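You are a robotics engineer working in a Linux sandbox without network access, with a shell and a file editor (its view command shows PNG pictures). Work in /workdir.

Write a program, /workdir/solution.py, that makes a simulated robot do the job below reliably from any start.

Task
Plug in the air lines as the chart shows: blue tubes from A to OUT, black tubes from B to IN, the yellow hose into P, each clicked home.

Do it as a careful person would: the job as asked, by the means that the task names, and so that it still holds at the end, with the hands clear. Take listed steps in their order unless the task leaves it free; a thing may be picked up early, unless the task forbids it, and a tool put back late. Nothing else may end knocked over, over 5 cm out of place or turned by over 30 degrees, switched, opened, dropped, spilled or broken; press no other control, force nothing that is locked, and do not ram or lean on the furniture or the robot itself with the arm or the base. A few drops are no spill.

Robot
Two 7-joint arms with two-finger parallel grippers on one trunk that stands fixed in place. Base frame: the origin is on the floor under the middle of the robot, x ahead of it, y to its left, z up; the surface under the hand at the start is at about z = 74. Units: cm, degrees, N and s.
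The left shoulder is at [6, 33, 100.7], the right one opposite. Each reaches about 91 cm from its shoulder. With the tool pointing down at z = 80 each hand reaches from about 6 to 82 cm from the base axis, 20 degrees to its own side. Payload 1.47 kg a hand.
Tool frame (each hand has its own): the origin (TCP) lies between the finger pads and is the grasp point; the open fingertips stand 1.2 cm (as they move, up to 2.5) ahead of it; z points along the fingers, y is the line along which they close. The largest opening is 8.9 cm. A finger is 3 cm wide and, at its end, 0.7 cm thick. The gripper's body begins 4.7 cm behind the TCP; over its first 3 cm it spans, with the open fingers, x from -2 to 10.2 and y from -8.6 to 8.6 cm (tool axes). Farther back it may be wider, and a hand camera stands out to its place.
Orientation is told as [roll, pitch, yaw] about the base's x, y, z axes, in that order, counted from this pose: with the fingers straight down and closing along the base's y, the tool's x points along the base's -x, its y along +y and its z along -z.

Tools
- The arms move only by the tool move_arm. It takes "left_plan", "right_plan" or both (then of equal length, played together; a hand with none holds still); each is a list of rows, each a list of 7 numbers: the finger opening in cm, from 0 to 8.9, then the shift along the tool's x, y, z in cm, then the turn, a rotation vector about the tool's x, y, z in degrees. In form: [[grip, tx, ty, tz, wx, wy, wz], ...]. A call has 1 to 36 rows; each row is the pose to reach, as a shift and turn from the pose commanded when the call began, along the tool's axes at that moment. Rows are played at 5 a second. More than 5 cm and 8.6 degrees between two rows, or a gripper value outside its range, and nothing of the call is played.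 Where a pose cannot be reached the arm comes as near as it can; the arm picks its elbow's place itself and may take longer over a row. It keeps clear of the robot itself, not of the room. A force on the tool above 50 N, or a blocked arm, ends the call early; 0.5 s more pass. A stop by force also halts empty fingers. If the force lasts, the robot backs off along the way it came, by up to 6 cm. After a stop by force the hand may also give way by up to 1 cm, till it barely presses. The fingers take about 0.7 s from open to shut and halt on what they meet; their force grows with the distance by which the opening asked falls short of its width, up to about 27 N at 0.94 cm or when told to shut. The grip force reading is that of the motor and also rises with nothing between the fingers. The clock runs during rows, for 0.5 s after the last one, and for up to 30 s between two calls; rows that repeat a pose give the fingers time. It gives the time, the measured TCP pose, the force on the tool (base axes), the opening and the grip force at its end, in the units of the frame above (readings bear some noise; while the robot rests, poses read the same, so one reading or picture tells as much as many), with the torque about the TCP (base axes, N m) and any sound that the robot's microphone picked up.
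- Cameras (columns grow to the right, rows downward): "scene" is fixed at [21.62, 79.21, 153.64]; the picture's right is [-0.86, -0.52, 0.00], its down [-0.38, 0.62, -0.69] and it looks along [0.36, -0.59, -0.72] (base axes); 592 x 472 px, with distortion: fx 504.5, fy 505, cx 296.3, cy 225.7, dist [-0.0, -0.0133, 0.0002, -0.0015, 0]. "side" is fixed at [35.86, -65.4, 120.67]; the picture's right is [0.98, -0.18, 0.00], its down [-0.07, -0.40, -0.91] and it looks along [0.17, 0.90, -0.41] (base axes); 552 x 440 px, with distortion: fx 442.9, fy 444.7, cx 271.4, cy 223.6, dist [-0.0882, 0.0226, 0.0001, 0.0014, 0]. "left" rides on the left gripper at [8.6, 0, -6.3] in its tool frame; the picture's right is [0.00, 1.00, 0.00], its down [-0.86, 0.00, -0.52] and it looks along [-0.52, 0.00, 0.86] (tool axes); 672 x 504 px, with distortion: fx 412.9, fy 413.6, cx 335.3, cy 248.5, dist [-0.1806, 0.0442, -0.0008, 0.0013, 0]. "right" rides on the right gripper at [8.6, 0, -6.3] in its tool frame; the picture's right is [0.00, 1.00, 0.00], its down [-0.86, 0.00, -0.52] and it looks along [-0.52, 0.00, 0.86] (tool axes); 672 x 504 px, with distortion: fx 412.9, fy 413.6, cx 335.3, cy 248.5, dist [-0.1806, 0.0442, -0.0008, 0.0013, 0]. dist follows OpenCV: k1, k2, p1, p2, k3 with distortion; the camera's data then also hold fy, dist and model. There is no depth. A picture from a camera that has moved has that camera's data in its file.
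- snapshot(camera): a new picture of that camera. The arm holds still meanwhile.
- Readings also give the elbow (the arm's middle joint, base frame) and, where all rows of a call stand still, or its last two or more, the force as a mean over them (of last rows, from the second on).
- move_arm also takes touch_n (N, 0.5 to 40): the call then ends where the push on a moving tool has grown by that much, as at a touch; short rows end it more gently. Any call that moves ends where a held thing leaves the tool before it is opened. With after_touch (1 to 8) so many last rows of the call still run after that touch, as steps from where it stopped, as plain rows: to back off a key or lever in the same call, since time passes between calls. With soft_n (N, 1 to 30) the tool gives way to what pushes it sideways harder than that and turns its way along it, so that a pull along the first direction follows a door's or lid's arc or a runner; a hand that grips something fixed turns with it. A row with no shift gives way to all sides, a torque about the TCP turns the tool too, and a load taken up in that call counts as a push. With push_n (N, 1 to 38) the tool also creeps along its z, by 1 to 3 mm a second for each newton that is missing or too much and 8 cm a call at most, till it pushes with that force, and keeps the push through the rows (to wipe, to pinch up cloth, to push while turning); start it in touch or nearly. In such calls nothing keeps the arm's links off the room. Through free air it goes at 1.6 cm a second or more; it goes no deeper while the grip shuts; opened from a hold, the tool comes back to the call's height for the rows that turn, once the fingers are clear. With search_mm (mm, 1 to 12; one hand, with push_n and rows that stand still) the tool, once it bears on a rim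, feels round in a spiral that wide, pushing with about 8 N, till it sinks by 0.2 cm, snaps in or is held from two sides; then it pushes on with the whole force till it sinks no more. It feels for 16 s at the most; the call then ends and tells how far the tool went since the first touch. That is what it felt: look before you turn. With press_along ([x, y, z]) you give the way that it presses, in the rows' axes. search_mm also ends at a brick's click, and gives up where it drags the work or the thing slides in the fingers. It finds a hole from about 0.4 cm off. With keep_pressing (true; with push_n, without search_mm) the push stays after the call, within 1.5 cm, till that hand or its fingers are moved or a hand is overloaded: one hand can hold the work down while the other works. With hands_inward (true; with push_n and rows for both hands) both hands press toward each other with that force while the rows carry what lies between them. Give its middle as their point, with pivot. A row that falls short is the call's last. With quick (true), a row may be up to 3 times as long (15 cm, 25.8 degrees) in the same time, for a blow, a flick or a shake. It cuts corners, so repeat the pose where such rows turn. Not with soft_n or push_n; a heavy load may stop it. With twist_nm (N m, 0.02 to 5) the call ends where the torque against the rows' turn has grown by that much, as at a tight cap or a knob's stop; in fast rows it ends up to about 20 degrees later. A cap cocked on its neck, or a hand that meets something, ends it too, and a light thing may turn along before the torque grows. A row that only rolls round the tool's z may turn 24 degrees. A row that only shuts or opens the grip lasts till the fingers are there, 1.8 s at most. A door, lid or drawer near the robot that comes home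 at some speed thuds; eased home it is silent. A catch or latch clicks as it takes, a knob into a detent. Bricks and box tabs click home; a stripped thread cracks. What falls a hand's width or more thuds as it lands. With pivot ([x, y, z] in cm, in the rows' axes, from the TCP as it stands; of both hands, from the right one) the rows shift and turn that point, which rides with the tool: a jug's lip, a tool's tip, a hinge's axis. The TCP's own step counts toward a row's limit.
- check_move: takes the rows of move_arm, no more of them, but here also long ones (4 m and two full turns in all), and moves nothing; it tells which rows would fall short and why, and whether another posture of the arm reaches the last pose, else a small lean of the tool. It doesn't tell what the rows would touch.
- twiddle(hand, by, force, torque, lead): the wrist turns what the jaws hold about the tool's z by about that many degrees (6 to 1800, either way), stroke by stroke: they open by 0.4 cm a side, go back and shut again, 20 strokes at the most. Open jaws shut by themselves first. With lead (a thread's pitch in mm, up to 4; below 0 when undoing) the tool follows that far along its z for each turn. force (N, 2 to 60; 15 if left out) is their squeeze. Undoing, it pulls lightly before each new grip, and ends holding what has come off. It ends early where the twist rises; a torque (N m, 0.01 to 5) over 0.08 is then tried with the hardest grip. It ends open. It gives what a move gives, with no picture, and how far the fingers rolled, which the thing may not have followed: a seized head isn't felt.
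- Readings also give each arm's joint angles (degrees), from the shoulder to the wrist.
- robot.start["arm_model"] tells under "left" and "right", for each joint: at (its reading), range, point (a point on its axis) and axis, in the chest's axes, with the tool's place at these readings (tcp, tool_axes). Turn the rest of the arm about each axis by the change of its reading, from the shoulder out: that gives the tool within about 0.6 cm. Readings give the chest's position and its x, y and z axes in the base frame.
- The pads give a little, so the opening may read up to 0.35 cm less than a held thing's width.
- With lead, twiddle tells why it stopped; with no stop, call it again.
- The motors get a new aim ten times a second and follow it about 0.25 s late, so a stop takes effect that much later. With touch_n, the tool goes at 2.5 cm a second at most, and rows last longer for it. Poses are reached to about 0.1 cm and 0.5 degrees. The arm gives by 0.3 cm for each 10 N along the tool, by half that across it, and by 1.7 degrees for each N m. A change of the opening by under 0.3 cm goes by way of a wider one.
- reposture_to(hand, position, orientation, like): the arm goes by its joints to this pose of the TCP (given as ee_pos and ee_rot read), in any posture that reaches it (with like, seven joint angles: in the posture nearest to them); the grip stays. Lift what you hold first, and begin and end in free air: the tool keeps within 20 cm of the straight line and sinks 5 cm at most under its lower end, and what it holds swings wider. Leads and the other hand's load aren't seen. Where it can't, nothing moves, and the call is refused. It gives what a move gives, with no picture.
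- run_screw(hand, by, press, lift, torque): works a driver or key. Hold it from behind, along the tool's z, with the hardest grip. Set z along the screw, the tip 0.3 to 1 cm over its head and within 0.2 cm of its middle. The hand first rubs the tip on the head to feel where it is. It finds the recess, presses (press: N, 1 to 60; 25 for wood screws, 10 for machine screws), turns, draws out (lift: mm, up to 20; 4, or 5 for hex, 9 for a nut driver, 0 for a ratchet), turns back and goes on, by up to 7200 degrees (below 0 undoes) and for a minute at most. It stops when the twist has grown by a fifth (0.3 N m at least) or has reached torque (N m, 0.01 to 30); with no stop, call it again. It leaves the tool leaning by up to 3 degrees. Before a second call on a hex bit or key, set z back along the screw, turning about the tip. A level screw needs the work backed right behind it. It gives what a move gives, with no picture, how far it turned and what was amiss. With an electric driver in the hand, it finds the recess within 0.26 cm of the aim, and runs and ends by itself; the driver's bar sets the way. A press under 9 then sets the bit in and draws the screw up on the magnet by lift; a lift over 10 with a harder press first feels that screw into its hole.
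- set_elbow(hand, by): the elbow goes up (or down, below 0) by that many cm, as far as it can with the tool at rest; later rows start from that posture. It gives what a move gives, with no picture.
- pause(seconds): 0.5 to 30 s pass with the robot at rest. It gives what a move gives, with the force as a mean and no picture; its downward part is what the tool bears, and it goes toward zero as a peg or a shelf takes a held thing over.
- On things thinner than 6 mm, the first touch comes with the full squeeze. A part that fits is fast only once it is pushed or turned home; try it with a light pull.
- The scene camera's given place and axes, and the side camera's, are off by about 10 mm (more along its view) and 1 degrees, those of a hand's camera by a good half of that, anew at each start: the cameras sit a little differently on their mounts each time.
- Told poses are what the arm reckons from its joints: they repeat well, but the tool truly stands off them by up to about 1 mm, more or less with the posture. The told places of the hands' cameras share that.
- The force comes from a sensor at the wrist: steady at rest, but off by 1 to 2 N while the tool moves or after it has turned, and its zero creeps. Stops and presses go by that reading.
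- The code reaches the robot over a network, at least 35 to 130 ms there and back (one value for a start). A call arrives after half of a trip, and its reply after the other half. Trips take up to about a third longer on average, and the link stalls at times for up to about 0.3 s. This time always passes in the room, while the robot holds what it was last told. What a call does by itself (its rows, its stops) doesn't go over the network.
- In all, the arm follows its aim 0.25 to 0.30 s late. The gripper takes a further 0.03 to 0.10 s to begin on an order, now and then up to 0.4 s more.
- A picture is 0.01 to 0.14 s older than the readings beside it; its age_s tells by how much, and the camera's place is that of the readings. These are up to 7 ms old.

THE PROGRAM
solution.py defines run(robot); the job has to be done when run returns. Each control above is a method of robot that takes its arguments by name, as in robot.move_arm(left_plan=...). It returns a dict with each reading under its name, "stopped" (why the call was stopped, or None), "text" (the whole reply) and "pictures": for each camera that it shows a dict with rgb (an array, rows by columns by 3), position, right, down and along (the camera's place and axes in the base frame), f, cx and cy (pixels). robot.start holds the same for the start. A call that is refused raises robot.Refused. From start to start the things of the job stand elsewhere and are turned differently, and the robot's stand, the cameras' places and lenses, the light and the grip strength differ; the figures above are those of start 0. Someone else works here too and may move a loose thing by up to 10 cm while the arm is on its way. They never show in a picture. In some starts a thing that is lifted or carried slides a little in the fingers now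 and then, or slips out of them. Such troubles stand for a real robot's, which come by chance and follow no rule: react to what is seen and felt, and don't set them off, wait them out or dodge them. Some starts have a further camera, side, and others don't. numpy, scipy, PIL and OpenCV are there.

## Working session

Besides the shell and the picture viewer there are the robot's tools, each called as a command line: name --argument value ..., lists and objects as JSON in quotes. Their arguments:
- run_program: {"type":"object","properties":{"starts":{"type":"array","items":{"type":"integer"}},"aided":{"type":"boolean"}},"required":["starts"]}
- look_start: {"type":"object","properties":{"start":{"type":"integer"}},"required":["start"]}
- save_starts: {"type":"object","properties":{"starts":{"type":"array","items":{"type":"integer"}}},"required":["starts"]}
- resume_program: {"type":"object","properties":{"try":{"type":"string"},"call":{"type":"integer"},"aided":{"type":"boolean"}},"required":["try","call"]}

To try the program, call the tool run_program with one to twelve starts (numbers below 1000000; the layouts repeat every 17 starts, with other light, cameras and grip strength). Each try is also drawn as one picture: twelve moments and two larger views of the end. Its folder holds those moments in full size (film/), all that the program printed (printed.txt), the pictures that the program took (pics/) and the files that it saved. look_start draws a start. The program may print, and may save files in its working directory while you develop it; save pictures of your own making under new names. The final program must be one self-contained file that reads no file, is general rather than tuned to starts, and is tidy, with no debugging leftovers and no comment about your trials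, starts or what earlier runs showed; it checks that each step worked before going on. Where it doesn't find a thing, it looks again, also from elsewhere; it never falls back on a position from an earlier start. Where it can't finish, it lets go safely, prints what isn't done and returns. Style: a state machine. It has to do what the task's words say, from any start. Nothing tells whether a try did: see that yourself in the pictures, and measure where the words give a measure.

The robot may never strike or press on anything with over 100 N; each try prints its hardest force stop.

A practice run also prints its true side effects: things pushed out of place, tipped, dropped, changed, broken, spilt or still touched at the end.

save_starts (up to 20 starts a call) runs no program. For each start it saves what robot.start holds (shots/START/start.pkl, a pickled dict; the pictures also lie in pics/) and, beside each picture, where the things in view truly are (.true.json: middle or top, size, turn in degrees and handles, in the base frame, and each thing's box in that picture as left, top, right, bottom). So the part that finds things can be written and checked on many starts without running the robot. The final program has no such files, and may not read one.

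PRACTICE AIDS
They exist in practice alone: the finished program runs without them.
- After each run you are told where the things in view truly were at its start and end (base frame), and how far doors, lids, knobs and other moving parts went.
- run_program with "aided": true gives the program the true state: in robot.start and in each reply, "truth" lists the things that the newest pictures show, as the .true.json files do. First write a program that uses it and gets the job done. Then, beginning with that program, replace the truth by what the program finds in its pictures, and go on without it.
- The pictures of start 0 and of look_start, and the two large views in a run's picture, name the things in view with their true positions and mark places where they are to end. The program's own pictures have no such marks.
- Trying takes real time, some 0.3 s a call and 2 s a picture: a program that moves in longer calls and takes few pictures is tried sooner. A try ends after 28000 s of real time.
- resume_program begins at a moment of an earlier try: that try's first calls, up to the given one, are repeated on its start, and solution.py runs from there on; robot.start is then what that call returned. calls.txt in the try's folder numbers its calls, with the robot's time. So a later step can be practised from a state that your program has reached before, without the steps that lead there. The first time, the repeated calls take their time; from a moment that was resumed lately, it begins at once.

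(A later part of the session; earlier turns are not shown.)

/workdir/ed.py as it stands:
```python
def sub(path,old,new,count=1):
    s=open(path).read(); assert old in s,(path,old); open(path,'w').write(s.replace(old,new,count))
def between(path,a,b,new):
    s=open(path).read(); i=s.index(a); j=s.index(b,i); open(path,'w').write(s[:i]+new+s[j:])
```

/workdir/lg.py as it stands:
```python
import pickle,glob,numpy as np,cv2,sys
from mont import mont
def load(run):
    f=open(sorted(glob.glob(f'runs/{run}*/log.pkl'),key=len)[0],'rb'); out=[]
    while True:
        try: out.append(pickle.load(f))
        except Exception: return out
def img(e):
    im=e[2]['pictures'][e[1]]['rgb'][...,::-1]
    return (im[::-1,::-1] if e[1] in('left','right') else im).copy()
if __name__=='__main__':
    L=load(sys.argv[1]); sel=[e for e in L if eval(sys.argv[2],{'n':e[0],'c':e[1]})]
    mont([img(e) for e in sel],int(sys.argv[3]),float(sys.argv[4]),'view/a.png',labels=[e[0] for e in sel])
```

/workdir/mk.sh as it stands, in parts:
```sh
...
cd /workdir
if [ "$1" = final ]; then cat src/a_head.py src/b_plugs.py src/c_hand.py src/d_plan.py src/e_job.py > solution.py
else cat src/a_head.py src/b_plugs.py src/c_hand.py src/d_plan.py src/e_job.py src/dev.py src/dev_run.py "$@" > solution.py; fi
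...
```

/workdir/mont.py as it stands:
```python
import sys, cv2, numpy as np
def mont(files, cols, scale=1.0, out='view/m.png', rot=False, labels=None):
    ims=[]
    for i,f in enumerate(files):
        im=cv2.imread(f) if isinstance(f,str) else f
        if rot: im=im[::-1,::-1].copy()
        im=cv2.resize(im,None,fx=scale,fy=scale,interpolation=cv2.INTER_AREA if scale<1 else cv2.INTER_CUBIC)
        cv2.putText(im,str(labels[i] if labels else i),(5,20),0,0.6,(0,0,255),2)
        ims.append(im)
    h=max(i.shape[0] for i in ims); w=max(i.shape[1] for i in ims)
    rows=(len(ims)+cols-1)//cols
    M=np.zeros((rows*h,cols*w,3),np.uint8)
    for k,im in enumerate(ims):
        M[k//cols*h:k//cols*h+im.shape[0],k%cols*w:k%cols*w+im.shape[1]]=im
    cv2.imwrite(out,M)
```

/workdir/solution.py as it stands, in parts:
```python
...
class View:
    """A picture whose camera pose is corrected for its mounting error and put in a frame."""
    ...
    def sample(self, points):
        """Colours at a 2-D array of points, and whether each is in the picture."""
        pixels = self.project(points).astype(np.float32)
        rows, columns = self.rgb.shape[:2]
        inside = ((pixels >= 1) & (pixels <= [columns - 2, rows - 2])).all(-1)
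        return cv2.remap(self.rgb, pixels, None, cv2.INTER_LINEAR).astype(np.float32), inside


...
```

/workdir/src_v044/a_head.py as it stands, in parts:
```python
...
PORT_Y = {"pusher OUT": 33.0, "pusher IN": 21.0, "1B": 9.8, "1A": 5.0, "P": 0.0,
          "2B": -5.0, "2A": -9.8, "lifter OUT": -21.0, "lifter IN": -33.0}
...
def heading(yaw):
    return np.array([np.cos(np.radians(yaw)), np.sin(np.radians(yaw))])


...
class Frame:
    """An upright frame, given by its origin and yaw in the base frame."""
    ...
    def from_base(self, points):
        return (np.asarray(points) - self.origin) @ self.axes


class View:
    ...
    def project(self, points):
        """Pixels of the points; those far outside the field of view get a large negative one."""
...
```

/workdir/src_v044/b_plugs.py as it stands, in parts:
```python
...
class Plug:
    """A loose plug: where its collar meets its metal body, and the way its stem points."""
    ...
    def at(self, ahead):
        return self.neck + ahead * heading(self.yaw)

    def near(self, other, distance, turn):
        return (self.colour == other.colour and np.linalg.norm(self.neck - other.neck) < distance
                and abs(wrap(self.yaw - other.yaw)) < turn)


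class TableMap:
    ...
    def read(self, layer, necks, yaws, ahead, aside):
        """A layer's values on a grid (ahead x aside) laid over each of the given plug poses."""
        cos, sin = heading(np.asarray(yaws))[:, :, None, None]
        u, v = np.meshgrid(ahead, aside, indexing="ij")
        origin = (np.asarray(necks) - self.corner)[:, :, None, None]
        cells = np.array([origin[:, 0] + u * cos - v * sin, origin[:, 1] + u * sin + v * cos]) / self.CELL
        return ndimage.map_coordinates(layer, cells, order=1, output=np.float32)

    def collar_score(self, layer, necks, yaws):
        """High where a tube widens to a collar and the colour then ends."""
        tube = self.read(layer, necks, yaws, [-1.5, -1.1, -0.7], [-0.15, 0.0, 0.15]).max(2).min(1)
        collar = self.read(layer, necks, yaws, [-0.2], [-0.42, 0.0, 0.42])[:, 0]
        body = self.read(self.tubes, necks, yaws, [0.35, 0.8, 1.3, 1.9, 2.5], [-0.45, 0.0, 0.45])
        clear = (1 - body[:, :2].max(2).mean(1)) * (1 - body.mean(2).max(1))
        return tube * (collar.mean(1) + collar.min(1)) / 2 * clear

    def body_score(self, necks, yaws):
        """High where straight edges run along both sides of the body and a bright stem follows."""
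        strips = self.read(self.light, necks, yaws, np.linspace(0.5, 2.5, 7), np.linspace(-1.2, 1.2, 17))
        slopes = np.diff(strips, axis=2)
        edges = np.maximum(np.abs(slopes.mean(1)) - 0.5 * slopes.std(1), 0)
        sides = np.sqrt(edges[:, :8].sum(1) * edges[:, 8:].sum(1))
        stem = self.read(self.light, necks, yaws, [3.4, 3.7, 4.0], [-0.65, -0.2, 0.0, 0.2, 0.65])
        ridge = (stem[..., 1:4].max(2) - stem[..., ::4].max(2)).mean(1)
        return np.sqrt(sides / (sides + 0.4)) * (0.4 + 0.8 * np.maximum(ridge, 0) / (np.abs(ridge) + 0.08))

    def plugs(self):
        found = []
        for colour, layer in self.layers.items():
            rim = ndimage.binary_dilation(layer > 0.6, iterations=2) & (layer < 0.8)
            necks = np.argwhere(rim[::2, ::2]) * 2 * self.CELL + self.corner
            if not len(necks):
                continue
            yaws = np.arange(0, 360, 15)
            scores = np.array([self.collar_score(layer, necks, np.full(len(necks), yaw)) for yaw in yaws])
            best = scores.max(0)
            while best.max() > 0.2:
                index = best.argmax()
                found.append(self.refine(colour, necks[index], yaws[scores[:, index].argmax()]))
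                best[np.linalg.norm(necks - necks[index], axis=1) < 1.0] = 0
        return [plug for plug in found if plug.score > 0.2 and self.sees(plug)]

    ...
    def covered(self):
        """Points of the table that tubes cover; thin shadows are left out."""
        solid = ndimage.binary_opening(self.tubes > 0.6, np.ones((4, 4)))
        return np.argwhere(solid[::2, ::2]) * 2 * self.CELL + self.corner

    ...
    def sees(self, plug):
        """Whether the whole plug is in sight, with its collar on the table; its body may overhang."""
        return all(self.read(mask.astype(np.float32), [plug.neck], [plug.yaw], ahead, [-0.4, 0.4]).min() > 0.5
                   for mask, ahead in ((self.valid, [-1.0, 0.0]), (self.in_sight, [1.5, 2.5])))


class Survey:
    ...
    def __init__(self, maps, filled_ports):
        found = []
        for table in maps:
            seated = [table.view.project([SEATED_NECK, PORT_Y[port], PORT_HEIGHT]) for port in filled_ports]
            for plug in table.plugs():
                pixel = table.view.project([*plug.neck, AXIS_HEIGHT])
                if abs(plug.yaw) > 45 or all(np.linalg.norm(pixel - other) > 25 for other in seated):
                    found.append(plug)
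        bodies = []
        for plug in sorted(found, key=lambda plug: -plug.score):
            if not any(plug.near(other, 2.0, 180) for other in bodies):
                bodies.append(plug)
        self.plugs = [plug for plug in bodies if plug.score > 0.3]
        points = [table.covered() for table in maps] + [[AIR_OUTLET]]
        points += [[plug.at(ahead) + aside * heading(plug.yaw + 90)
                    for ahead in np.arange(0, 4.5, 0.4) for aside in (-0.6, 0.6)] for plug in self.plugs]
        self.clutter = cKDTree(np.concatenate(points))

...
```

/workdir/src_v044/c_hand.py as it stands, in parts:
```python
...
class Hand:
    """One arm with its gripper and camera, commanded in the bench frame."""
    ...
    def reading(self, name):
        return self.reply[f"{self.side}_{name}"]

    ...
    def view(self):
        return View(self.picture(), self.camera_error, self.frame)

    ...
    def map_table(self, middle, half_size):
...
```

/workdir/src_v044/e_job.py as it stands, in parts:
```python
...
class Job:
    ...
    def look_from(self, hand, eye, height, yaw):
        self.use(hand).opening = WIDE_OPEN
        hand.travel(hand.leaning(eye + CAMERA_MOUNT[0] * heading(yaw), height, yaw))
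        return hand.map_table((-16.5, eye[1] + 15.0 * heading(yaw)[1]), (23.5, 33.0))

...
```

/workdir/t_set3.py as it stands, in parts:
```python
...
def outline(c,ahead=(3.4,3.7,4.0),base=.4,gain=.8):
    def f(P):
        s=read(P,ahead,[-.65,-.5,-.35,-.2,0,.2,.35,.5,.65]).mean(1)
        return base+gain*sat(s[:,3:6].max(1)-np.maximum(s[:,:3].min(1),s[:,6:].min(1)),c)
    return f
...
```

```bash
cd /workdir; python3 - <<'EOF'
from ed import *
p='src/b_plugs.py'
sub(p,'''        """High where a tube widens to a collar and the colour then ends."""
''','''        """High where a tube widens to a collar and the colour then ends; low where tubes cross."""
''')
sub(p,'''        return tube * (collar.mean(1) + collar.min(1)) / 2 * clear
''','''        branches = self.read(layer, necks, yaws, [-0.5, -0.1, 0.3, 0.7], [-1.1, 1.1]).max(1).mean(1)
        return tube * (collar.mean(1) + collar.min(1)) / 2 * clear * (1 - 0.6 * branches)
''')
sub(p,'''        """High where straight edges run along both sides of the body and a bright stem follows."""''',
'''        """High where straight edges run along both sides of the body and a stem shines within its outline."""''')
between(p,'        stem = self.read(self.light, necks, yaws, [3.4','\n    def plugs','''        stem = self.read(self.light, necks, yaws, [3.4, 3.7, 4.0], np.linspace(-0.66, 0.66, 9)).mean(1)
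        ridge = np.maximum(stem[:, 3:6].max(1) - np.maximum(stem[:, :3].min(1), stem[:, 6:].min(1)), 0)
        return np.sqrt(sides / (sides + 0.4)) * (0.5 + 0.7 * ridge / (ridge + 0.12))
''')
sub(p,'if plug.score > 0.2 and self.sees(plug)]','if plug.score > 0.25 and self.sees(plug)]')
between(p,'        bodies = []\n','        points = [table.covered()','''        self.plugs = []
        for plug in sorted(found, key=lambda plug: -plug.score):
            if not any(plug.near(other, 2.0, 180) for other in self.plugs):
                self.plugs.append(plug)
''')
sub('src/e_job.py','(23.5, 33.0))','(23.5, 40.0))')
EOF
./mk.sh; python3 t_one.py 044_start132 "(-24.4,38.8)" 86 black 240 246 248 252 256 260 262 266 269 271
cat > t_eval2.py <<'EOF'
# compare source versions on aided logs:  t_eval2.py dir:threshold:half,dir:...  runs...
import sys,glob,pickle,os,numpy as np,cv2,types
from multiprocessing import Pool
from lg import load
cv2.setNumThreads(1)
def variant(name):
    d=name.split(':')[0]; s=''.join(open(f'{d}/{f}.py').read() for f in ('a_head','b_plugs','c_hand'))
    m=types.ModuleType('m'+str(abs(hash(name)))); sys.modules[m.__name__]=m; exec(s,m.__dict__); return m
V={n:variant(n) for n in sys.argv[1].split(',')}
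class R: start={}
def one(run):
    out=[]; k=0
    for e in load(run):
        if e[1] not in('left','right') or not e[3] or 'truth' not in e[2]: continue
        m=e[3]; k+=1
        for name,M in V.items():
            th=float(name.split(':')[1])
            h=M.Hand(R,e[1]); h.frame=M.Frame(m['origin'],m['yaw']); h.camera_error=m['errors'][e[1]]; h.reply=e[2]; h.picture=lambda:e[2]['pictures'][e[1]]
            p=h.pose
            if p[2]<20 or abs(p[4])>20 or abs(h.reading('gripper_width')-8.9)>.5 or (k%2 and p[2]>25): break
            eye=p[:2]-8.6*M.heading(p[3]); tm=h.map_table((-16.5,eye[1]+15*M.heading(p[3])[1]),(23.5,40.0)); P=[q for q in tm.plugs() if q.score>th]; used=set()
            for t in e[2]['truth']:
                if 'plug' not in t['name']: continue
                c=h.frame.from_base(t['centre']); col=t['name'].split()[0]
                if c[2]>1.6: continue
                yaw=t['yaw']+90; cand=[M.Plug(col,c[:2]-1.95*M.heading(y),y,1) for y in (yaw,yaw+180)]
                if not all(tm.sees(q) for q in cand) or c[2]>1.2: 
                    used|={id(q) for q in P if np.linalg.norm(q.at(1.95)-c[:2])<1.5}; continue
                hit=[q for q in P if q.colour==col and np.linalg.norm(q.at(1.95)-c[:2])<1.2]; used|={id(q) for q in hit}
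                q=max(hit,key=lambda q:q.score) if hit else None
                out.append((name,'T',run,e[0],col,q.score if q else 0,np.linalg.norm(q.at(1.95)-c[:2]) if q else np.nan,abs((q.yaw-yaw+90)%180-90) if q else np.nan,*c[:2],yaw))
            seated=[tm.view.project([-3.3,y,5.8]) for y in M.PORT_Y.values()]
            for q in P:
                if id(q) not in used and not any(q.near(o,2.0,180) and o.score>q.score for o in P) and (abs(q.yaw)>45 or min(np.linalg.norm(tm.view.project([*q.neck,.75])-s) for s in seated)>25):
                    out.append((name,'F',run,e[0],q.colour,q.score,*q.neck,q.yaw))
    return out
runs=[r[5:] for p in sys.argv[2:] for r in sorted(glob.glob('runs/'+p))]
with Pool(2) as P: O=[o for r in P.map(one,runs,1) for o in r]
pickle.dump(O,open('eval.pkl','wb'))
for name in V:
    for col in ('blue','black','yellow'):
        T=np.array([o[5:8] for o in O if o[0]==name and o[1]=='T' and o[4]==col],float); F=[o for o in O if o[0]==name and o[1]=='F' and o[4]==col]; ok=T[:,0]>0
        print(f'{name:14}{col:7} n {len(T)} recall {ok.mean():.3f} score pct5,10,25,50 {np.percentile(T[:,0],[5,10,25,50]).round(2)} pos95,99 {np.percentile(T[ok,1],[95,99]).round(2)} yaw95,99 {np.percentile(T[ok,2],[95,99]).round(1)} false {len(F)} {sorted((round(o[5],2) for o in F),reverse=True)[:6]}')
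EOF
time python3 t_eval2.py src_v044:0.3,src:0.25 '012*' '013*' '023*' '024*' '025*' '038*'
```

```text
240 best [-24.6  36.9] 82.0 collar 0.8 body 0.61 max collar 0.9 [('black', [-24.3, 38.5], 84, 0.52)]
246 best [-24.2  37. ] 86.0 collar 1.0 body 0.76 max collar 1.0 [('black', [-24.2, 38.4], 84, 0.77)]
248 best [-24.6  37.1] 82.0 collar 0.81 body 0.51 max collar 0.85 [('black', [-24.4, 38.6], 82, 0.43)]
252 best [-24.7  36.9] 90.0 collar 0.62 body 0.35 max collar 0.63 []
256 best [-24.6  36.9] 82.0 collar 0.78 body 0.62 max collar 0.87 [('black', [-24.4, 38.6], 82, 0.5)]
260 best [-24.3  37. ] 86.0 collar 0.97 body 0.71 max collar 1.0 [('black', [-24.1, 38.4], 84, 0.71)]
262 best [-24.6  36.9] 82.0 collar 0.84 body 0.6 max collar 0.9 [('black', [-24.3, 38.8], 84, 0.49)]
266 best [-24.7  37.1] 82.0 collar 0.55 body 0.41 max collar 0.66 []
269 best [-25.3  36.1] 70.0 collar 0.0 body 0.0 max collar 0.0 []
271 best [-24.3  36.8] 86.0 collar 0.99 body 0.79 max collar 1.0 [('black', [-24.2, 38.5], 86, 0.8)]
src_v044:0.3  blue    n 919 recall 0.952 score pct5,10,25,50 [0.31 0.54 0.66 0.73] pos95,99 [0.37 0.51] yaw95,99 [ 4.5 16.6] false 3 [0.4, 0.38, 0.32]
src_v044:0.3  black   n 1498 recall 0.945 score pct5,10,25,50 [0.   0.47 0.62 0.7 ] pos95,99 [0.39 0.49] yaw95,99 [4.  5.9] false 5 [0.4, 0.38, 0.33, 0.32, 0.32]
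src_v044:0.3  yellow  n 450 recall 0.884 score pct5,10,25,50 [0.   0.   0.61 0.72] pos95,99 [0.29 0.39] yaw95,99 [3.  4.5] false 0 []
src:0.25      blue    n 919 recall 0.973 score pct5,10,25,50 [0.41 0.58 0.66 0.73] pos95,99 [0.37 0.52] yaw95,99 [ 4.5 16.5] false 4 [0.38, 0.26, 0.26, 0.26]
src:0.25      black   n 1498 recall 0.962 score pct5,10,25,50 [0.38 0.53 0.62 0.69] pos95,99 [0.37 0.47] yaw95,99 [4.  5.8] false 1 [0.28]
src:0.25      yellow  n 450 recall 0.884 score pct5,10,25,50 [0.  0.  0.6 0.7] pos95,99 [0.3  0.35] yaw95,99 [2.5 4. ] false 0 []
real	4m7.825s
user	7m37.411s
sys	0m28.520s
```

```bash
cd /workdir; cat > t_eval3.py <<'EOF'
import pickle,sys,numpy as np,cv2,collections
from lg import load
from mont import mont
from solution import *
O=[o for o in pickle.load(open('eval.pkl','rb')) if o[0]==sys.argv[1] and o[1]=='T' and o[5]==0]
by=collections.defaultdict(list)
for o in O: by[o[2]].append(o)
ims=[];labels=[]
for run,S in by.items():
    L={e[0]:e for e in load(run)}; seen=[]
    for o in S:
        if sum(np.hypot(o[8]-a,o[9]-b)<1 for a,b in seen)>=1: continue
        seen.append(o[8:10]); e=L[o[3]]; m=e[3]
        v=View(e[2]['pictures'][e[1]],m['errors'][e[1]],Frame(m['origin'],m['yaw']))
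        u,w=np.meshgrid(np.arange(5,-5,-.07),np.arange(-3.5,3.5,.07),indexing='ij'); P=np.array(o[8:10])+u[...,None]*heading(o[10])+w[...,None]*heading(o[10]+90)
        ims.append(v.sample(np.concatenate([P,np.full(u.shape+(1,),.75)],-1))[0].astype(np.uint8)[...,::-1].copy()); labels.append(f'{len(ims)}{o[4][:3]}')
        print(len(ims),run,o[3],o[4],np.round(o[8:],0),'n',sum(np.hypot(o[8]-p[8],o[9]-p[9])<1 for p in S))
mont(ims,14,1,'view/a.png',labels=labels)
EOF
python3 t_eval3.py src:0.25
```

```text
1 012_start4 23 black [-17.  25.  68.] n 2
2 012_start5 210 black [-18.  -9. -83.] n 10
3 012_start5 210 blue [-16.  -7. 132.] n 10
4 013_start14 175 black [ -1. -24. -87.] n 2
5 013_start14 206 yellow [-16. -27.  39.] n 1
6 013_start5 117 blue [ -4. -12. -78.] n 1
7 013_start6 130 yellow [-20. -28.  50.] n 1
8 013_start6 312 black [-32.  59. 160.] n 2
9 023_start12 208 black [-12. -14. -90.] n 2
10 023_start12 244 black [-12. -12. -62.] n 1
11 023_start16 42 yellow [-29. -27.  66.] n 7
12 023_start16 166 black [ -3.   4. -75.] n 1
13 023_start2 106 blue [-15. -21. 266.] n 2
14 023_start3 120 blue [-15. -22. -90.] n 1
15 023_start7 42 yellow [-29. -27.  69.] n 6
16 023_start7 103 black [-18. -16. -77.] n 3
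17 024_start12 176 black [-16.   3. 264.] n 1
18 024_start12 197 black [-11.  15. -67.] n 1
19 024_start21 33 black [-17.  25.  68.] n 2
20 024_start25 51 blue [-1. 39. 90.] n 1
21 024_start25 179 black [-16.   4. 264.] n 1
22 024_start25 179 black [-10.   4. -77.] n 1
23 024_start25 246 black [-11.  12. -78.] n 1
24 024_start27 54 yellow [-27. -27.  67.] n 3
25 024_start27 132 blue [-11. -23. 268.] n 1
26 024_start29 159 black [-11. -11. -90.] n 1
27 024_start46 182 black [-16.   3. 263.] n 1
28 025_start32 130 black [-13.   5. -87.] n 2
29 025_start40 79 blue [-15.  25. 124.] n 3
30 025_start44 58 yellow [-27. -27.  66.] n 4
31 025_start44 123 blue [-11. -21. 263.] n 1
32 025_start55 25 black [-17.  25.  68.] n 2
33 025_start63 44 yellow [-27. -27.  74.] n 3
34 038_start70 48 yellow [-29. -28.  75.] n 10
35 038_start70 108 blue [-15. -21. 266.] n 2
36 038_start71 205 black [ -2.  -3. -84.] n 1
37 038_start72 25 black [-17.  25.  68.] n 2
38 038_start73 51 blue [ -4. -15. 270.] n 1
39 038_start73 113 yellow [-28. -27.  85.] n 1
40 038_start73 189 black [-18.  -9. -85.] n 3
41 038_start74 221 black [-26.  -3.  88.] n 1
42 038_start75 42 yellow [-29. -27.  68.] n 8
43 038_start75 109 black [-18. -16. -77.] n 13
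44 038_start76 43 yellow [-26. -27.  73.] n 6
45 038_start78 104 blue [-17. -23. 267.] n 2
46 038_start78 148 yellow [-27. -27.  67.] n 2
47 038_start78 371 black [-29.  37. -82.] n 1
```

View /workdir/view/a.png

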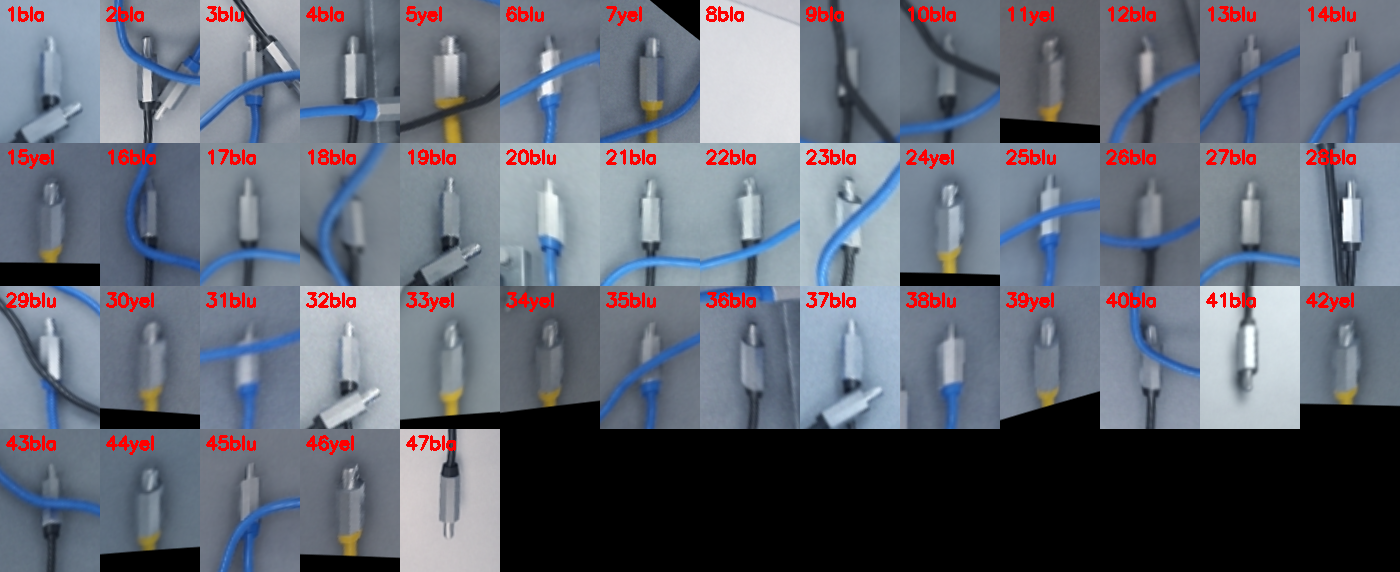

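run_program --starts '[136,137,138,139,140,141,142,143,144,145,146,147]'

```text
start 136: the program ran to its end; ended at 574 s after 274 calls; force stops 0; side effects: none; picture: runs/045_start136/film.png
truly, at the start (base frame, cm): blue air tube middle [38.3, 25.3, 74.4]; blue air plug middle [42.6, 3.3, 74.7], turned -169.0 degrees; blue air plug middle [34.1, 47.2, 74.7], turned 11.0 degrees; black air tube middle [57.2, 34.5, 74.4]; black air plug middle [61.0, 12.5, 74.7], turned -174.0 degrees; black air plug middle [51.8, 56.1, 74.7], turned 14.0 degrees; blue air tube middle [46.9, 12.9, 74.4]; blue air plug middle [43.3, -9.1, 74.7], turned 171.0 degrees; blue air plug middle [50.1, 35.0, 74.7], turned -9.0 degrees; black air tube middle [57.6, 27.7, 74.6]; black air plug middle [54.4, 5.5, 74.7], turned 169.0 degrees; black air plug middle [59.4, 49.9, 74.7], turned -3.0 degrees; yellow air hose middle [50.8, -20.2, 74.8]; yellow air plug middle [59.6, -9.3, 74.8], turned -90.0 degrees
truly, at the end (base frame, cm): blue air tube middle [54.4, 34.5, 78.2]; blue air plug middle [63.9, 47.9, 79.8], turned -89.0 degrees; blue air plug middle [63.9, 20.0, 79.8], turned -91.0 degrees; black air tube middle [52.2, 31.0, 77.9]; black air plug middle [63.9, 36.0, 79.8], turned -90.0 degrees; black air plug middle [63.8, 24.8, 79.8], turned -90.0 degrees; blue air tube middle [52.7, -0.9, 76.8]; blue air plug middle [63.8, -6.0, 79.8], turned -90.0 degrees; blue air plug middle [63.8, 5.2, 79.8], turned -91.0 degrees; black air tube middle [54.9, -3.2, 78.2]; black air plug middle [63.8, -18.0, 79.8], turned -91.0 degrees; black air plug middle [63.8, 10.0, 79.8], turned -90.0 degrees; yellow air hose middle [56.9, -7.0, 77.7]; yellow air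 plug middle [63.8, 14.9, 79.8], turned -86.0 degrees
All air lines are plugged in.

start 137: the program ran to its end; ended at 611 s after 294 calls; force stops 0; side effects: none; picture: runs/045_start137/film.png
truly, at the start (base frame, cm): blue air tube middle [30.3, 30.1, 74.4]; blue air plug middle [32.8, 7.9, 74.7], turned -173.0 degrees; blue air plug middle [27.8, 52.3, 74.7], turned 7.0 degrees; black air tube middle [46.1, 39.7, 74.7]; black air plug middle [43.6, 17.7, 74.7], turned 168.0 degrees; black air plug middle [47.2, 61.8, 74.7], turned -5.0 degrees; blue air tube middle [46.8, 36.5, 74.7]; blue air plug middle [53.7, 15.5, 74.7], turned -156.0 degrees; blue air plug middle [40.4, 57.8, 74.7], turned 21.0 degrees; black air tube middle [50.3, 31.9, 74.4]; black air plug middle [50.1, 9.6, 74.7], turned -179.0 degrees; black air plug middle [50.2, 54.2, 74.7], turned 2.0 degrees; yellow air hose middle [41.5, -10.6, 74.8]; yellow air plug middle [51.5, -1.7, 74.8], turned -97.0 degrees; air line chart middle [77.3, 24.0, 91.6], turned -91.0 degrees
truly, at the end (base frame, cm): blue air tube middle [42.6, 10.7, 76.9]; blue air plug middle [53.8, 4.0, 79.8], turned -90.0 degrees; blue air plug middle [53.8, 15.2, 79.8], turned -90.0 degrees; black air tube middle [42.2, 39.7, 78.2]; black air plug middle [53.8, 34.8, 79.8], turned 90.0 degrees; black air plug middle [53.8, 46.0, 79.8], turned 90.0 degrees; blue air tube middle [44.2, 43.8, 78.0]; blue air plug middle [53.8, 58.0, 79.8], turned -90.0 degrees; blue air plug middle [53.8, 30.0, 79.8], turned -90.0 degrees; black air tube middle [44.9, 6.7, 78.2]; black air plug middle [53.8, -8.0, 79.8], turned -91.0 degrees; black air plug middle [53.8, 20.0, 79.8], turned -90.0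 degrees; yellow air hose middle [46.9, 3.0, 77.7]; yellow air plug middle [53.8, 24.9, 79.8], turned -86.0 degrees; white bottle middle [51.7, -75.5, 85.0], turned -61.0 degrees; white bottle middle [51.5, -80.7, 85.0], turned -90.0 degrees
All air lines are plugged in.

start 138: the program ran to its end; ended at 576 s after 278 calls; force stops 0; side effects: none; picture: runs/045_start138/film.png
truly, at the start (base frame, cm): blue air tube middle [32.1, 9.0, 74.4]; blue air plug middle [34.7, -13.2, 74.7], turned -173.0 degrees; blue air plug middle [29.5, 31.2, 74.7], turned 7.0 degrees; black air tube middle [54.4, 28.7, 74.4]; black air plug middle [56.7, 6.5, 74.7], turned -174.0 degrees; black air plug middle [51.7, 50.9, 74.7], turned 6.0 degrees; blue air tube middle [46.6, 11.6, 74.4]; blue air plug middle [44.9, -10.6, 74.7], turned 176.0 degrees; blue air plug middle [47.9, 34.0, 74.7], turned -4.0 degrees; black air tube middle [51.7, 20.5, 74.4]; black air plug middle [53.8, -1.8, 74.7], turned -175.0 degrees; black air plug middle [49.5, 42.7, 74.7], turned 5.0 degrees; yellow air hose middle [46.2, -25.8, 74.8]; yellow air plug middle [55.7, -15.5, 74.8], turned -88.0 degrees
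truly, at the end (base frame, cm): blue air tube middle [47.6, -4.3, 76.9]; blue air plug middle [58.8, -11.0, 79.8], turned -90.0 degrees; blue air plug middle [58.8, 0.2, 79.8], turned -91.0 degrees; black air tube middle [47.2, 26.0, 77.6]; black air plug middle [58.8, 31.0, 79.8], turned -90.0 degrees; black air plug middle [58.8, 19.8, 79.8], turned -89.0 degrees; blue air tube middle [49.5, 28.8, 78.1]; blue air plug middle [58.7, 15.0, 79.8], turned -91.0 degrees; blue air plug middle [58.8, 43.0, 79.8], turned -90.0 degrees; black air tube middle [49.9, -8.3, 78.2]; black air plug middle [58.8, -23.0, 79.8], turned -90.0 degrees; black air plug middle [58.8, 5.0, 79.8], turned -90.0 degrees; yellow air hose middle [51.9, -12.0, 77.7]; yellow air plug middle [58.8, 9.9, 79.8], turned -86.0 degrees; white bottle middle [56.7, -90.5, 85.0], turned -61.0 degrees
All air lines are plugged in.

start 139: the program ran to its end; ended at 560 s after 270 calls; force stops 0; side effects: none; picture: runs/045_start139/film.png
truly, at the start (base frame, cm): blue air tube middle [32.4, 32.5, 74.4]; blue air plug middle [35.3, 10.3, 74.7], turned -173.0 degrees; blue air plug middle [29.6, 54.7, 74.7], turned 7.0 degrees; black air tube middle [45.7, 44.4, 74.4]; black air plug middle [42.7, 22.3, 74.7], turned 173.0 degrees; black air plug middle [48.4, 66.6, 74.7], turned -7.0 degrees; blue air tube middle [47.5, 24.7, 74.4]; blue air plug middle [44.9, 2.6, 74.7], turned 173.0 degrees; blue air plug middle [49.7, 47.0, 74.7], turned -6.0 degrees; black air tube middle [56.7, 39.3, 74.4]; black air plug middle [58.4, 17.1, 74.7], turned -176.0 degrees; black air plug middle [55.0, 61.6, 74.7], turned 4.0 degrees; yellow air hose middle [44.8, -12.1, 74.8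]; yellow air plug middle [51.6, 0.9, 74.8], turned -95.0 degrees; air line chart middle [82.4, 22.6, 91.6], turned -92.0 degrees
truly, at the end (base frame, cm): blue air tube middle [49.4, 44.5, 78.2]; blue air plug middle [58.9, 58.0, 79.8], turned -90.0 degrees; blue air plug middle [58.9, 30.0, 79.8], turned -91.0 degrees; black air tube middle [49.8, 6.7, 78.2]; black air plug middle [58.8, -8.0, 79.8], turned -91.0 degrees; black air plug middle [58.9, 20.0, 79.8], turned -89.0 degrees; blue air tube middle [47.8, 8.6, 76.9]; blue air plug middle [58.8, 3.9, 79.8], turned -89.0 degrees; blue air plug middle [58.9, 15.2, 79.8], turned -91.0 degrees; black air tube middle [47.3, 39.6, 77.9]; black air plug middle [58.9, 46.0, 79.8], turned -90.0 degrees; black air plug middle [58.8, 34.8, 79.8], turned -90.0 degrees; yellow air hose middle [51.9, 2.6, 77.6]; yellow air plug middle [58.8, 24.9, 79.8], turned -88.0 degrees; white bottle middle [56.7, -75.5, 85.0], turned -61.0 degrees; white bottle middle [56.4, -80.7, 85.0], turned -90.0 degrees
All air lines are plugged in.

start 140: the program ran to its end; ended at 697 s after 333 calls; force stops 0; side effects: none; picture: runs/045_start140/film.png
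truly, at the start (base frame, cm): blue air tube middle [43.0, 31.3, 74.6]; blue air plug middle [45.4, 9.1, 74.7], turned -174.0 degrees; blue air plug middle [41.9, 53.5, 74.7], turned -1.0 degrees; black air tube middle [42.2, 18.9, 74.4]; black air plug middle [39.4, -3.3, 74.7], turned 176.0 degrees; black air plug middle [47.7, 40.4, 74.7], turned -22.0 degrees; blue air tube middle [55.9, 30.1, 74.6]; blue air plug middle [50.9, 8.4, 74.7], turned 171.0 degrees; blue air plug middle [61.8, 51.6, 74.7], turned -17.0 degrees; black air tube middle [53.7, 17.7, 74.4]; black air plug middle [49.5, -3.3, 74.7], turned 152.0 degrees; black air plug middle [46.1, 36.8, 75.5], turned 39.0 degrees; yellow air hose middle [50.6, -23.3, 74.8]; yellow air plug middle [59.4, -14.9, 74.8], turned -90.0 degrees
truly, at the end (base frame, cm): blue air tube middle [52.6, 0.7, 77.0]; blue air plug middle [63.8, -6.0, 79.8], turned -90.0 degrees; blue air plug middle [63.8, 5.2, 79.8], turned -90.0 degrees; black air tube middle [55.0, -3.0, 78.3]; black air plug middle [63.8, -18.0, 79.8], turned -90.0 degrees; black air plug middle [63.8, 10.0, 79.8], turned -90.0 degrees; blue air tube middle [54.2, 34.0, 78.2]; blue air plug middle [63.8, 20.0, 79.7], turned -86.0 degrees; blue air plug middle [63.8, 48.0, 79.8], turned 91.0 degrees; black air tube middle [52.3, 29.6, 77.7]; black air plug middle [63.8, 36.0, 79.8], turned -90.0 degrees; black air plug middle [63.8, 24.8, 79.7], turned -91.0 degrees; yellow air hose middle [56.9, -6.9, 77.8]; yellow air plug middle [63.8, 14.9, 79.8], turned -86.0 degrees; white bottle middle [61.7, -85.5, 85.0], turned -61.0 degrees
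All air lines are plugged in.

start 141: the program ran to its end; ended at 613 s after 287 calls; force stops 0; side effects: none; picture: runs/045_start141/film.png
truly, at the start (base frame, cm): blue air tube middle [36.9, 10.4, 74.4]; blue air plug middle [37.9, -11.9, 74.7], turned -178.0 degrees; blue air plug middle [36.0, 32.8, 74.7], turned 2.0 degrees; black air tube middle [39.9, 23.6, 74.4]; black air plug middle [41.7, 1.3, 74.7], turned -175.0 degrees; black air plug middle [37.7, 45.9, 74.7], turned 5.0 degrees; blue air tube middle [56.5, 17.1, 74.4]; blue air plug middle [56.1, -5.2, 74.7], turned 180.0 degrees; blue air plug middle [56.4, 39.5, 74.7], turned 0.0 degrees; black air tube middle [52.0, 20.8, 74.4]; black air plug middle [52.3, -1.5, 74.7], turned -179.0 degrees; black air plug middle [51.7, 43.2, 74.7], turned 1.0 degrees; yellow air hose middle [46.7, -27.9, 74.8]; yellow air plug middle [57.1, -19.3, 74.8], turned -84.0 degrees
truly, at the end (base frame, cm): blue air tube middle [47.6, -4.3, 76.8]; blue air plug middle [58.8, -11.0, 79.8], turned -90.0 degrees; blue air plug middle [58.8, 0.2, 79.8], turned -91.0 degrees; black air tube middle [47.2, 25.9, 77.7]; black air plug middle [58.8, 31.0, 79.8], turned -89.0 degrees; black air plug middle [58.9, 19.8, 79.8], turned -90.0 degrees; blue air tube middle [49.2, 28.8, 77.9]; blue air plug middle [58.9, 43.0, 79.8], turned -90.0 degrees; blue air plug middle [58.8, 15.0, 79.8], turned -91.0 degrees; black air tube middle [49.9, -8.4, 78.1]; black air plug middle [58.8, -23.0, 79.8], turned -91.0 degrees; black air plug middle [58.8, 5.0, 79.8], turned -90.0 degrees; yellow air hose middle [51.8, -12.0, 77.6]; yellow air plug middle [58.8, 9.8, 79.8], turned -86.0 degrees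; white bottle middle [56.7, -90.5, 85.0], turned -61.0 degrees
All air lines are plugged in.

start 142: the program ran to its end; ended at 610 s after 285 calls; force stops 0; side effects: none; picture: runs/045_start142/film.png
truly, at the start (base frame, cm): blue air tube middle [43.6, 25.7, 74.4]; blue air plug middle [39.3, 3.7, 74.7], turned 171.0 degrees; blue air plug middle [48.9, 47.4, 74.7], turned -13.0 degrees; black air tube middle [43.9, 11.7, 74.4]; black air plug middle [39.9, -10.3, 74.7], turned 171.0 degrees; black air plug middle [46.8, 33.9, 74.7], turned -4.0 degrees; blue air tube middle [59.4, 15.5, 74.4]; blue air plug middle [64.0, -6.1, 74.7], turned -175.0 degrees; blue air plug middle [49.7, 35.3, 74.7], turned 33.0 degrees; black air tube middle [56.8, 18.2, 74.6]; black air plug middle [57.0, -4.1, 74.7], turned -175.0 degrees; black air plug middle [57.8, 40.5, 74.7], turned -3.0 degrees; yellow air hose middle [51.9, -24.2, 74.8]; yellow air plug middle [62.3, -13.8, 74.8], turned -91.0 degrees
truly, at the end (base frame, cm): blue air tube middle [52.6, -4.5, 76.8]; blue air plug middle [63.8, -11.1, 79.8], turned -90.0 degrees; blue air plug middle [63.8, 0.2, 79.8], turned -91.0 degrees; black air tube middle [52.4, 24.8, 78.0]; black air plug middle [63.9, 31.0, 79.8], turned 90.0 degrees; black air plug middle [63.8, 19.8, 79.7], turned 84.0 degrees; blue air tube middle [54.2, 28.8, 78.0]; blue air plug middle [63.9, 43.0, 79.8], turned -90.0 degrees; blue air plug middle [63.8, 15.0, 79.7], turned -91.0 degrees; black air tube middle [54.9, -8.3, 78.2]; black air plug middle [63.8, -23.0, 79.8], turned -90.0 degrees; black air plug middle [63.8, 5.0, 79.8], turned -90.0 degrees; yellow air hose middle [56.9, -12.0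, 77.6]; yellow air plug middle [63.8, 9.9, 79.8], turned -86.0 degrees
All air lines are plugged in.

start 143: the program ran to its end; ended at 538 s after 269 calls; force stops 0; side effects: none; picture: runs/045_start143/film.png
truly, at the start (base frame, cm): blue air tube middle [39.8, 28.8, 74.5]; blue air plug middle [37.3, 6.6, 74.8], turned 173.0 degrees; blue air plug middle [41.4, 51.1, 74.7], turned -3.0 degrees; black air tube middle [37.0, 15.6, 74.4]; black air plug middle [41.9, -6.3, 74.7], turned -167.0 degrees; black air plug middle [31.8, 37.3, 74.7], turned 13.0 degrees; blue air tube middle [44.4, 8.7, 74.4]; blue air plug middle [43.5, -13.6, 74.7], turned 178.0 degrees; blue air plug middle [44.8, 31.1, 74.7], turned -2.0 degrees; black air tube middle [50.2, 20.4, 74.4]; black air plug middle [53.3, -1.7, 74.7], turned -172.0 degrees; black air plug middle [47.1, 42.6, 74.7], turned 8.0 degrees; yellow air hose middle [44.1, -27.4, 74.8]; yellow air plug middle [50.3, -16.3, 74.8], turned -84.0 degrees
truly, at the end (base frame, cm): blue air tube middle [49.4, 29.5, 78.0]; blue air plug middle [58.8, 43.0, 79.8], turned -89.0 degrees; blue air plug middle [58.8, 15.0, 79.8], turned -91.0 degrees; black air tube middle [47.2, 26.0, 77.7]; black air plug middle [58.8, 31.0, 79.8], turned -90.0 degrees; black air plug middle [58.8, 19.8, 79.8], turned -90.0 degrees; blue air tube middle [47.7, -5.8, 76.8]; blue air plug middle [58.8, -11.0, 79.8], turned -89.0 degrees; blue air plug middle [58.8, 0.2, 79.8], turned -90.0 degrees; black air tube middle [49.9, -8.3, 78.1]; black air plug middle [58.8, -23.0, 79.8], turned -90.0 degrees; black air plug middle [58.8, 5.0, 79.8], turned -90.0 degrees; yellow air hose middle [51.9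, -12.0, 77.6]; yellow air plug middle [58.8, 9.9, 79.8], turned -86.0 degrees; white bottle middle [56.7, -90.5, 85.0], turned -61.0 degrees
All air lines are plugged in.

start 144: the program ran to its end; ended at 628 s after 299 calls; force stops 0; side effects: none; picture: runs/045_start144/film.png
truly, at the start (base frame, cm): blue air tube middle [36.3, 26.4, 74.4]; blue air plug middle [36.7, 4.1, 74.7], turned -179.0 degrees; blue air plug middle [36.0, 48.8, 74.7], turned 1.0 degrees; black air tube middle [41.9, 23.5, 74.4]; black air plug middle [42.9, 1.1, 74.7], turned -177.0 degrees; black air plug middle [40.6, 45.8, 74.7], turned 3.0 degrees; blue air tube middle [58.8, 36.7, 74.4]; blue air plug middle [58.4, 14.4, 74.7], turned 180.0 degrees; blue air plug middle [58.7, 59.1, 74.7], turned 0.0 degrees; black air tube middle [51.5, 21.6, 74.4]; black air plug middle [52.9, -0.7, 74.7], turned -176.0 degrees; black air plug middle [50.0, 43.9, 74.7], turned 4.0 degrees; yellow air hose middle [46.1, -18.4, 74.8]; yellow air plug middle [55.7, -10.5, 74.8], turned -90.0 degrees
truly, at the end (base frame, cm): blue air tube middle [47.6, 5.7, 76.8]; blue air plug middle [58.8, -1.0, 79.8], turned -90.0 degrees; blue air plug middle [58.8, 10.2, 79.8], turned -91.0 degrees; black air tube middle [47.2, 36.0, 77.9]; black air plug middle [58.9, 41.0, 79.8], turned -90.0 degrees; black air plug middle [58.8, 29.8, 79.8], turned -90.0 degrees; blue air tube middle [49.2, 38.8, 78.0]; blue air plug middle [58.9, 53.0, 79.8], turned -89.0 degrees; blue air plug middle [58.9, 25.0, 79.8], turned -91.0 degrees; black air tube middle [50.0, 1.4, 78.2]; black air plug middle [58.8, -13.0, 79.8], turned -91.0 degrees; black air plug middle [58.9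, 15.0, 79.8], turned -90.0 degrees; yellow air hose middle [51.8, -2.0, 77.5]; yellow air plug middle [58.8, 19.8, 79.8], turned -86.0 degrees; white bottle middle [56.7, -80.5, 85.0], turned -61.0 degrees; white bottle middle [56.4, -85.7, 85.0], turned -90.0 degrees
All air lines are plugged in.

start 145: the program ran to its end; ended at 612 s after 296 calls; force stops 0; side effects: none; picture: runs/045_start145/film.png
truly, at the start (base frame, cm): blue air tube middle [32.6, 40.1, 74.4]; blue air plug middle [35.2, 17.8, 74.7], turned -173.0 degrees; blue air plug middle [30.1, 62.3, 74.7], turned 7.0 degrees; black air tube middle [38.6, 24.5, 74.4]; black air plug middle [38.5, 2.2, 74.7], turned 180.0 degrees; black air plug middle [38.5, 46.9, 74.7], turned 0.0 degrees; blue air tube middle [49.5, 43.4, 74.5]; blue air plug middle [50.7, 21.2, 74.8], turned -171.0 degrees; blue air plug middle [49.0, 65.8, 74.7], turned 0.0 degrees; black air tube middle [50.4, 31.3, 74.4]; black air plug middle [48.5, 9.1, 74.7], turned 176.0 degrees; black air plug middle [52.4, 53.6, 74.7], turned -5.0 degrees; yellow air hose middle [39.6, -13.1, 74.8]; yellow air plug middle [47.0, -4.5, 74.8], turned -93.0 degrees
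truly, at the end (base frame, cm): blue air tube middle [44.4, 44.6, 78.1]; blue air plug middle [53.9, 58.0, 79.8], turned -90.0 degrees; blue air plug middle [53.9, 30.0, 79.8], turned -91.0 degrees; black air tube middle [42.2, 41.1, 77.8]; black air plug middle [53.9, 46.0, 79.8], turned -91.0 degrees; black air plug middle [53.9, 34.8, 79.8], turned -90.0 degrees; blue air tube middle [42.6, 9.3, 76.8]; blue air plug middle [53.7, 3.9, 79.7], turned -90.0 degrees; blue air plug middle [53.9, 15.2, 79.8], turned -91.0 degrees; black air tube middle [45.0, 6.5, 78.1]; black air plug middle [53.8, -8.0, 79.8], turned -90.0 degrees; black air plug middle [53.9, 20.0, 79.8], turned -90.0 degrees; yellow air hose middle [46.9, 3.1, 77.6]; yellow air plug middle [53.8, 24.9, 79.8], turned -86.0 degrees; white bottle middle [51.7, -75.5, 85.0], turned -61.0 degrees; white bottle middle [51.4, -80.7, 85.0], turned -90.0 degrees
All air lines are plugged in.

start 146: the program ran to its end; ended at 623 s after 296 calls; force stops 0; side effects: none; picture: runs/045_start146/film.png
truly, at the start (base frame, cm): blue air tube middle [41.5, 24.3, 74.4]; blue air plug middle [42.5, 2.2, 74.7], turned 177.0 degrees; blue air plug middle [39.6, 46.5, 74.7], turned 2.0 degrees; black air tube middle [42.1, 31.9, 74.6]; black air plug middle [36.6, 10.6, 74.7], turned 157.0 degrees; black air plug middle [42.0, 54.0, 74.7], turned 8.0 degrees; blue air tube middle [52.5, 26.1, 74.4]; blue air plug middle [48.9, 4.1, 74.7], turned 171.0 degrees; blue air plug middle [55.0, 48.4, 74.7], turned -4.0 degrees; black air tube middle [56.8, 43.1, 74.4]; black air plug middle [58.8, 20.9, 74.7], turned -175.0 degrees; black air plug middle [54.7, 65.4, 74.7], turned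 5.0 degrees; yellow air hose middle [44.6, -12.9, 74.8]; yellow air plug middle [52.0, -3.5, 74.8], turned -89.0 degrees; air line chart middle [82.3, 18.5, 91.6], turned -92.0 degrees
truly, at the end (base frame, cm): blue air tube middle [47.6, 10.6, 76.9]; blue air plug middle [58.8, 3.9, 79.8], turned -89.0 degrees; blue air plug middle [58.8, 15.2, 79.8], turned -90.0 degrees; black air tube middle [50.0, 7.0, 78.4]; black air plug middle [58.8, -8.0, 79.8], turned -91.0 degrees; black air plug middle [58.8, 20.0, 79.8], turned -89.0 degrees; blue air tube middle [49.2, 43.8, 78.0]; blue air plug middle [58.9, 58.0, 79.8], turned -90.0 degrees; blue air plug middle [58.8, 30.0, 79.8], turned -91.0 degrees; black air tube middle [47.3, 39.6, 77.9]; black air plug middle [58.9, 46.0, 79.8], turned -90.0 degrees; black air plug middle [58.8, 34.8, 79.8], turned -90.0 degrees; yellow air hose middle [52.0, 3.1, 77.8]; yellow air plug middle [58.8, 24.9, 79.8], turned -86.0 degrees; white bottle middle [56.7, -75.5, 85.0], turned -61.0 degrees; white bottle middle [56.4, -80.7, 85.0], turned -90.0 degrees
All air lines are plugged in.

start 147: the program ran to its end; ended at 606 s after 282 calls; force stops 0; side effects: none; picture: runs/045_start147/film.png
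truly, at the start (base frame, cm): blue air tube middle [40.4, 18.1, 74.4]; blue air plug middle [41.3, -4.3, 74.7], turned -178.0 degrees; blue air plug middle [39.6, 40.4, 74.7], turned 2.0 degrees; black air tube middle [45.5, 5.8, 74.4]; black air plug middle [44.4, -16.6, 74.7], turned 178.0 degrees; black air plug middle [46.3, 28.1, 74.7], turned -2.0 degrees; blue air tube middle [60.2, 20.8, 74.4]; blue air plug middle [63.6, -1.2, 74.7], turned -171.0 degrees; blue air plug middle [55.9, 42.8, 74.7], turned 10.0 degrees; black air tube middle [58.8, 10.8, 74.4]; black air plug middle [59.7, -11.5, 74.7], turned -178.0 degrees; black air plug middle [58.7, 33.2, 74.8], turned 0.0 degrees; yellow air hose middle [50.7, -29.2, 74.8]; yellow air plug middle [59.3, -18.5, 74.8], turned -95.0 degrees
truly, at the end (base frame, cm): blue air tube middle [52.6, -9.4, 76.8]; blue air plug middle [63.8, -16.0, 79.8], turned -90.0 degrees; blue air plug middle [63.8, -4.8, 79.8], turned -91.0 degrees; black air tube middle [52.2, 21.0, 77.8]; black air plug middle [63.9, 26.0, 79.8], turned -90.0 degrees; black air plug middle [63.8, 14.8, 79.8], turned -90.0 degrees; blue air tube middle [54.2, 23.7, 78.0]; blue air plug middle [63.9, 38.0, 79.8], turned -90.0 degrees; blue air plug middle [63.8, 10.0, 79.8], turned -91.0 degrees; black air tube middle [54.9, -13.3, 78.2]; black air plug middle [63.8, -28.0, 79.8], turned -91.0 degrees; black air plug middle [63.8, 0.0, 79.8], turned -89.0 degrees; yellow air hose middle [56.9, -17.0, 77.7]; yellow air plug middle [63.8, 4.9, 79.8], turned -86.0 degrees
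All air lines are plugged in.
```

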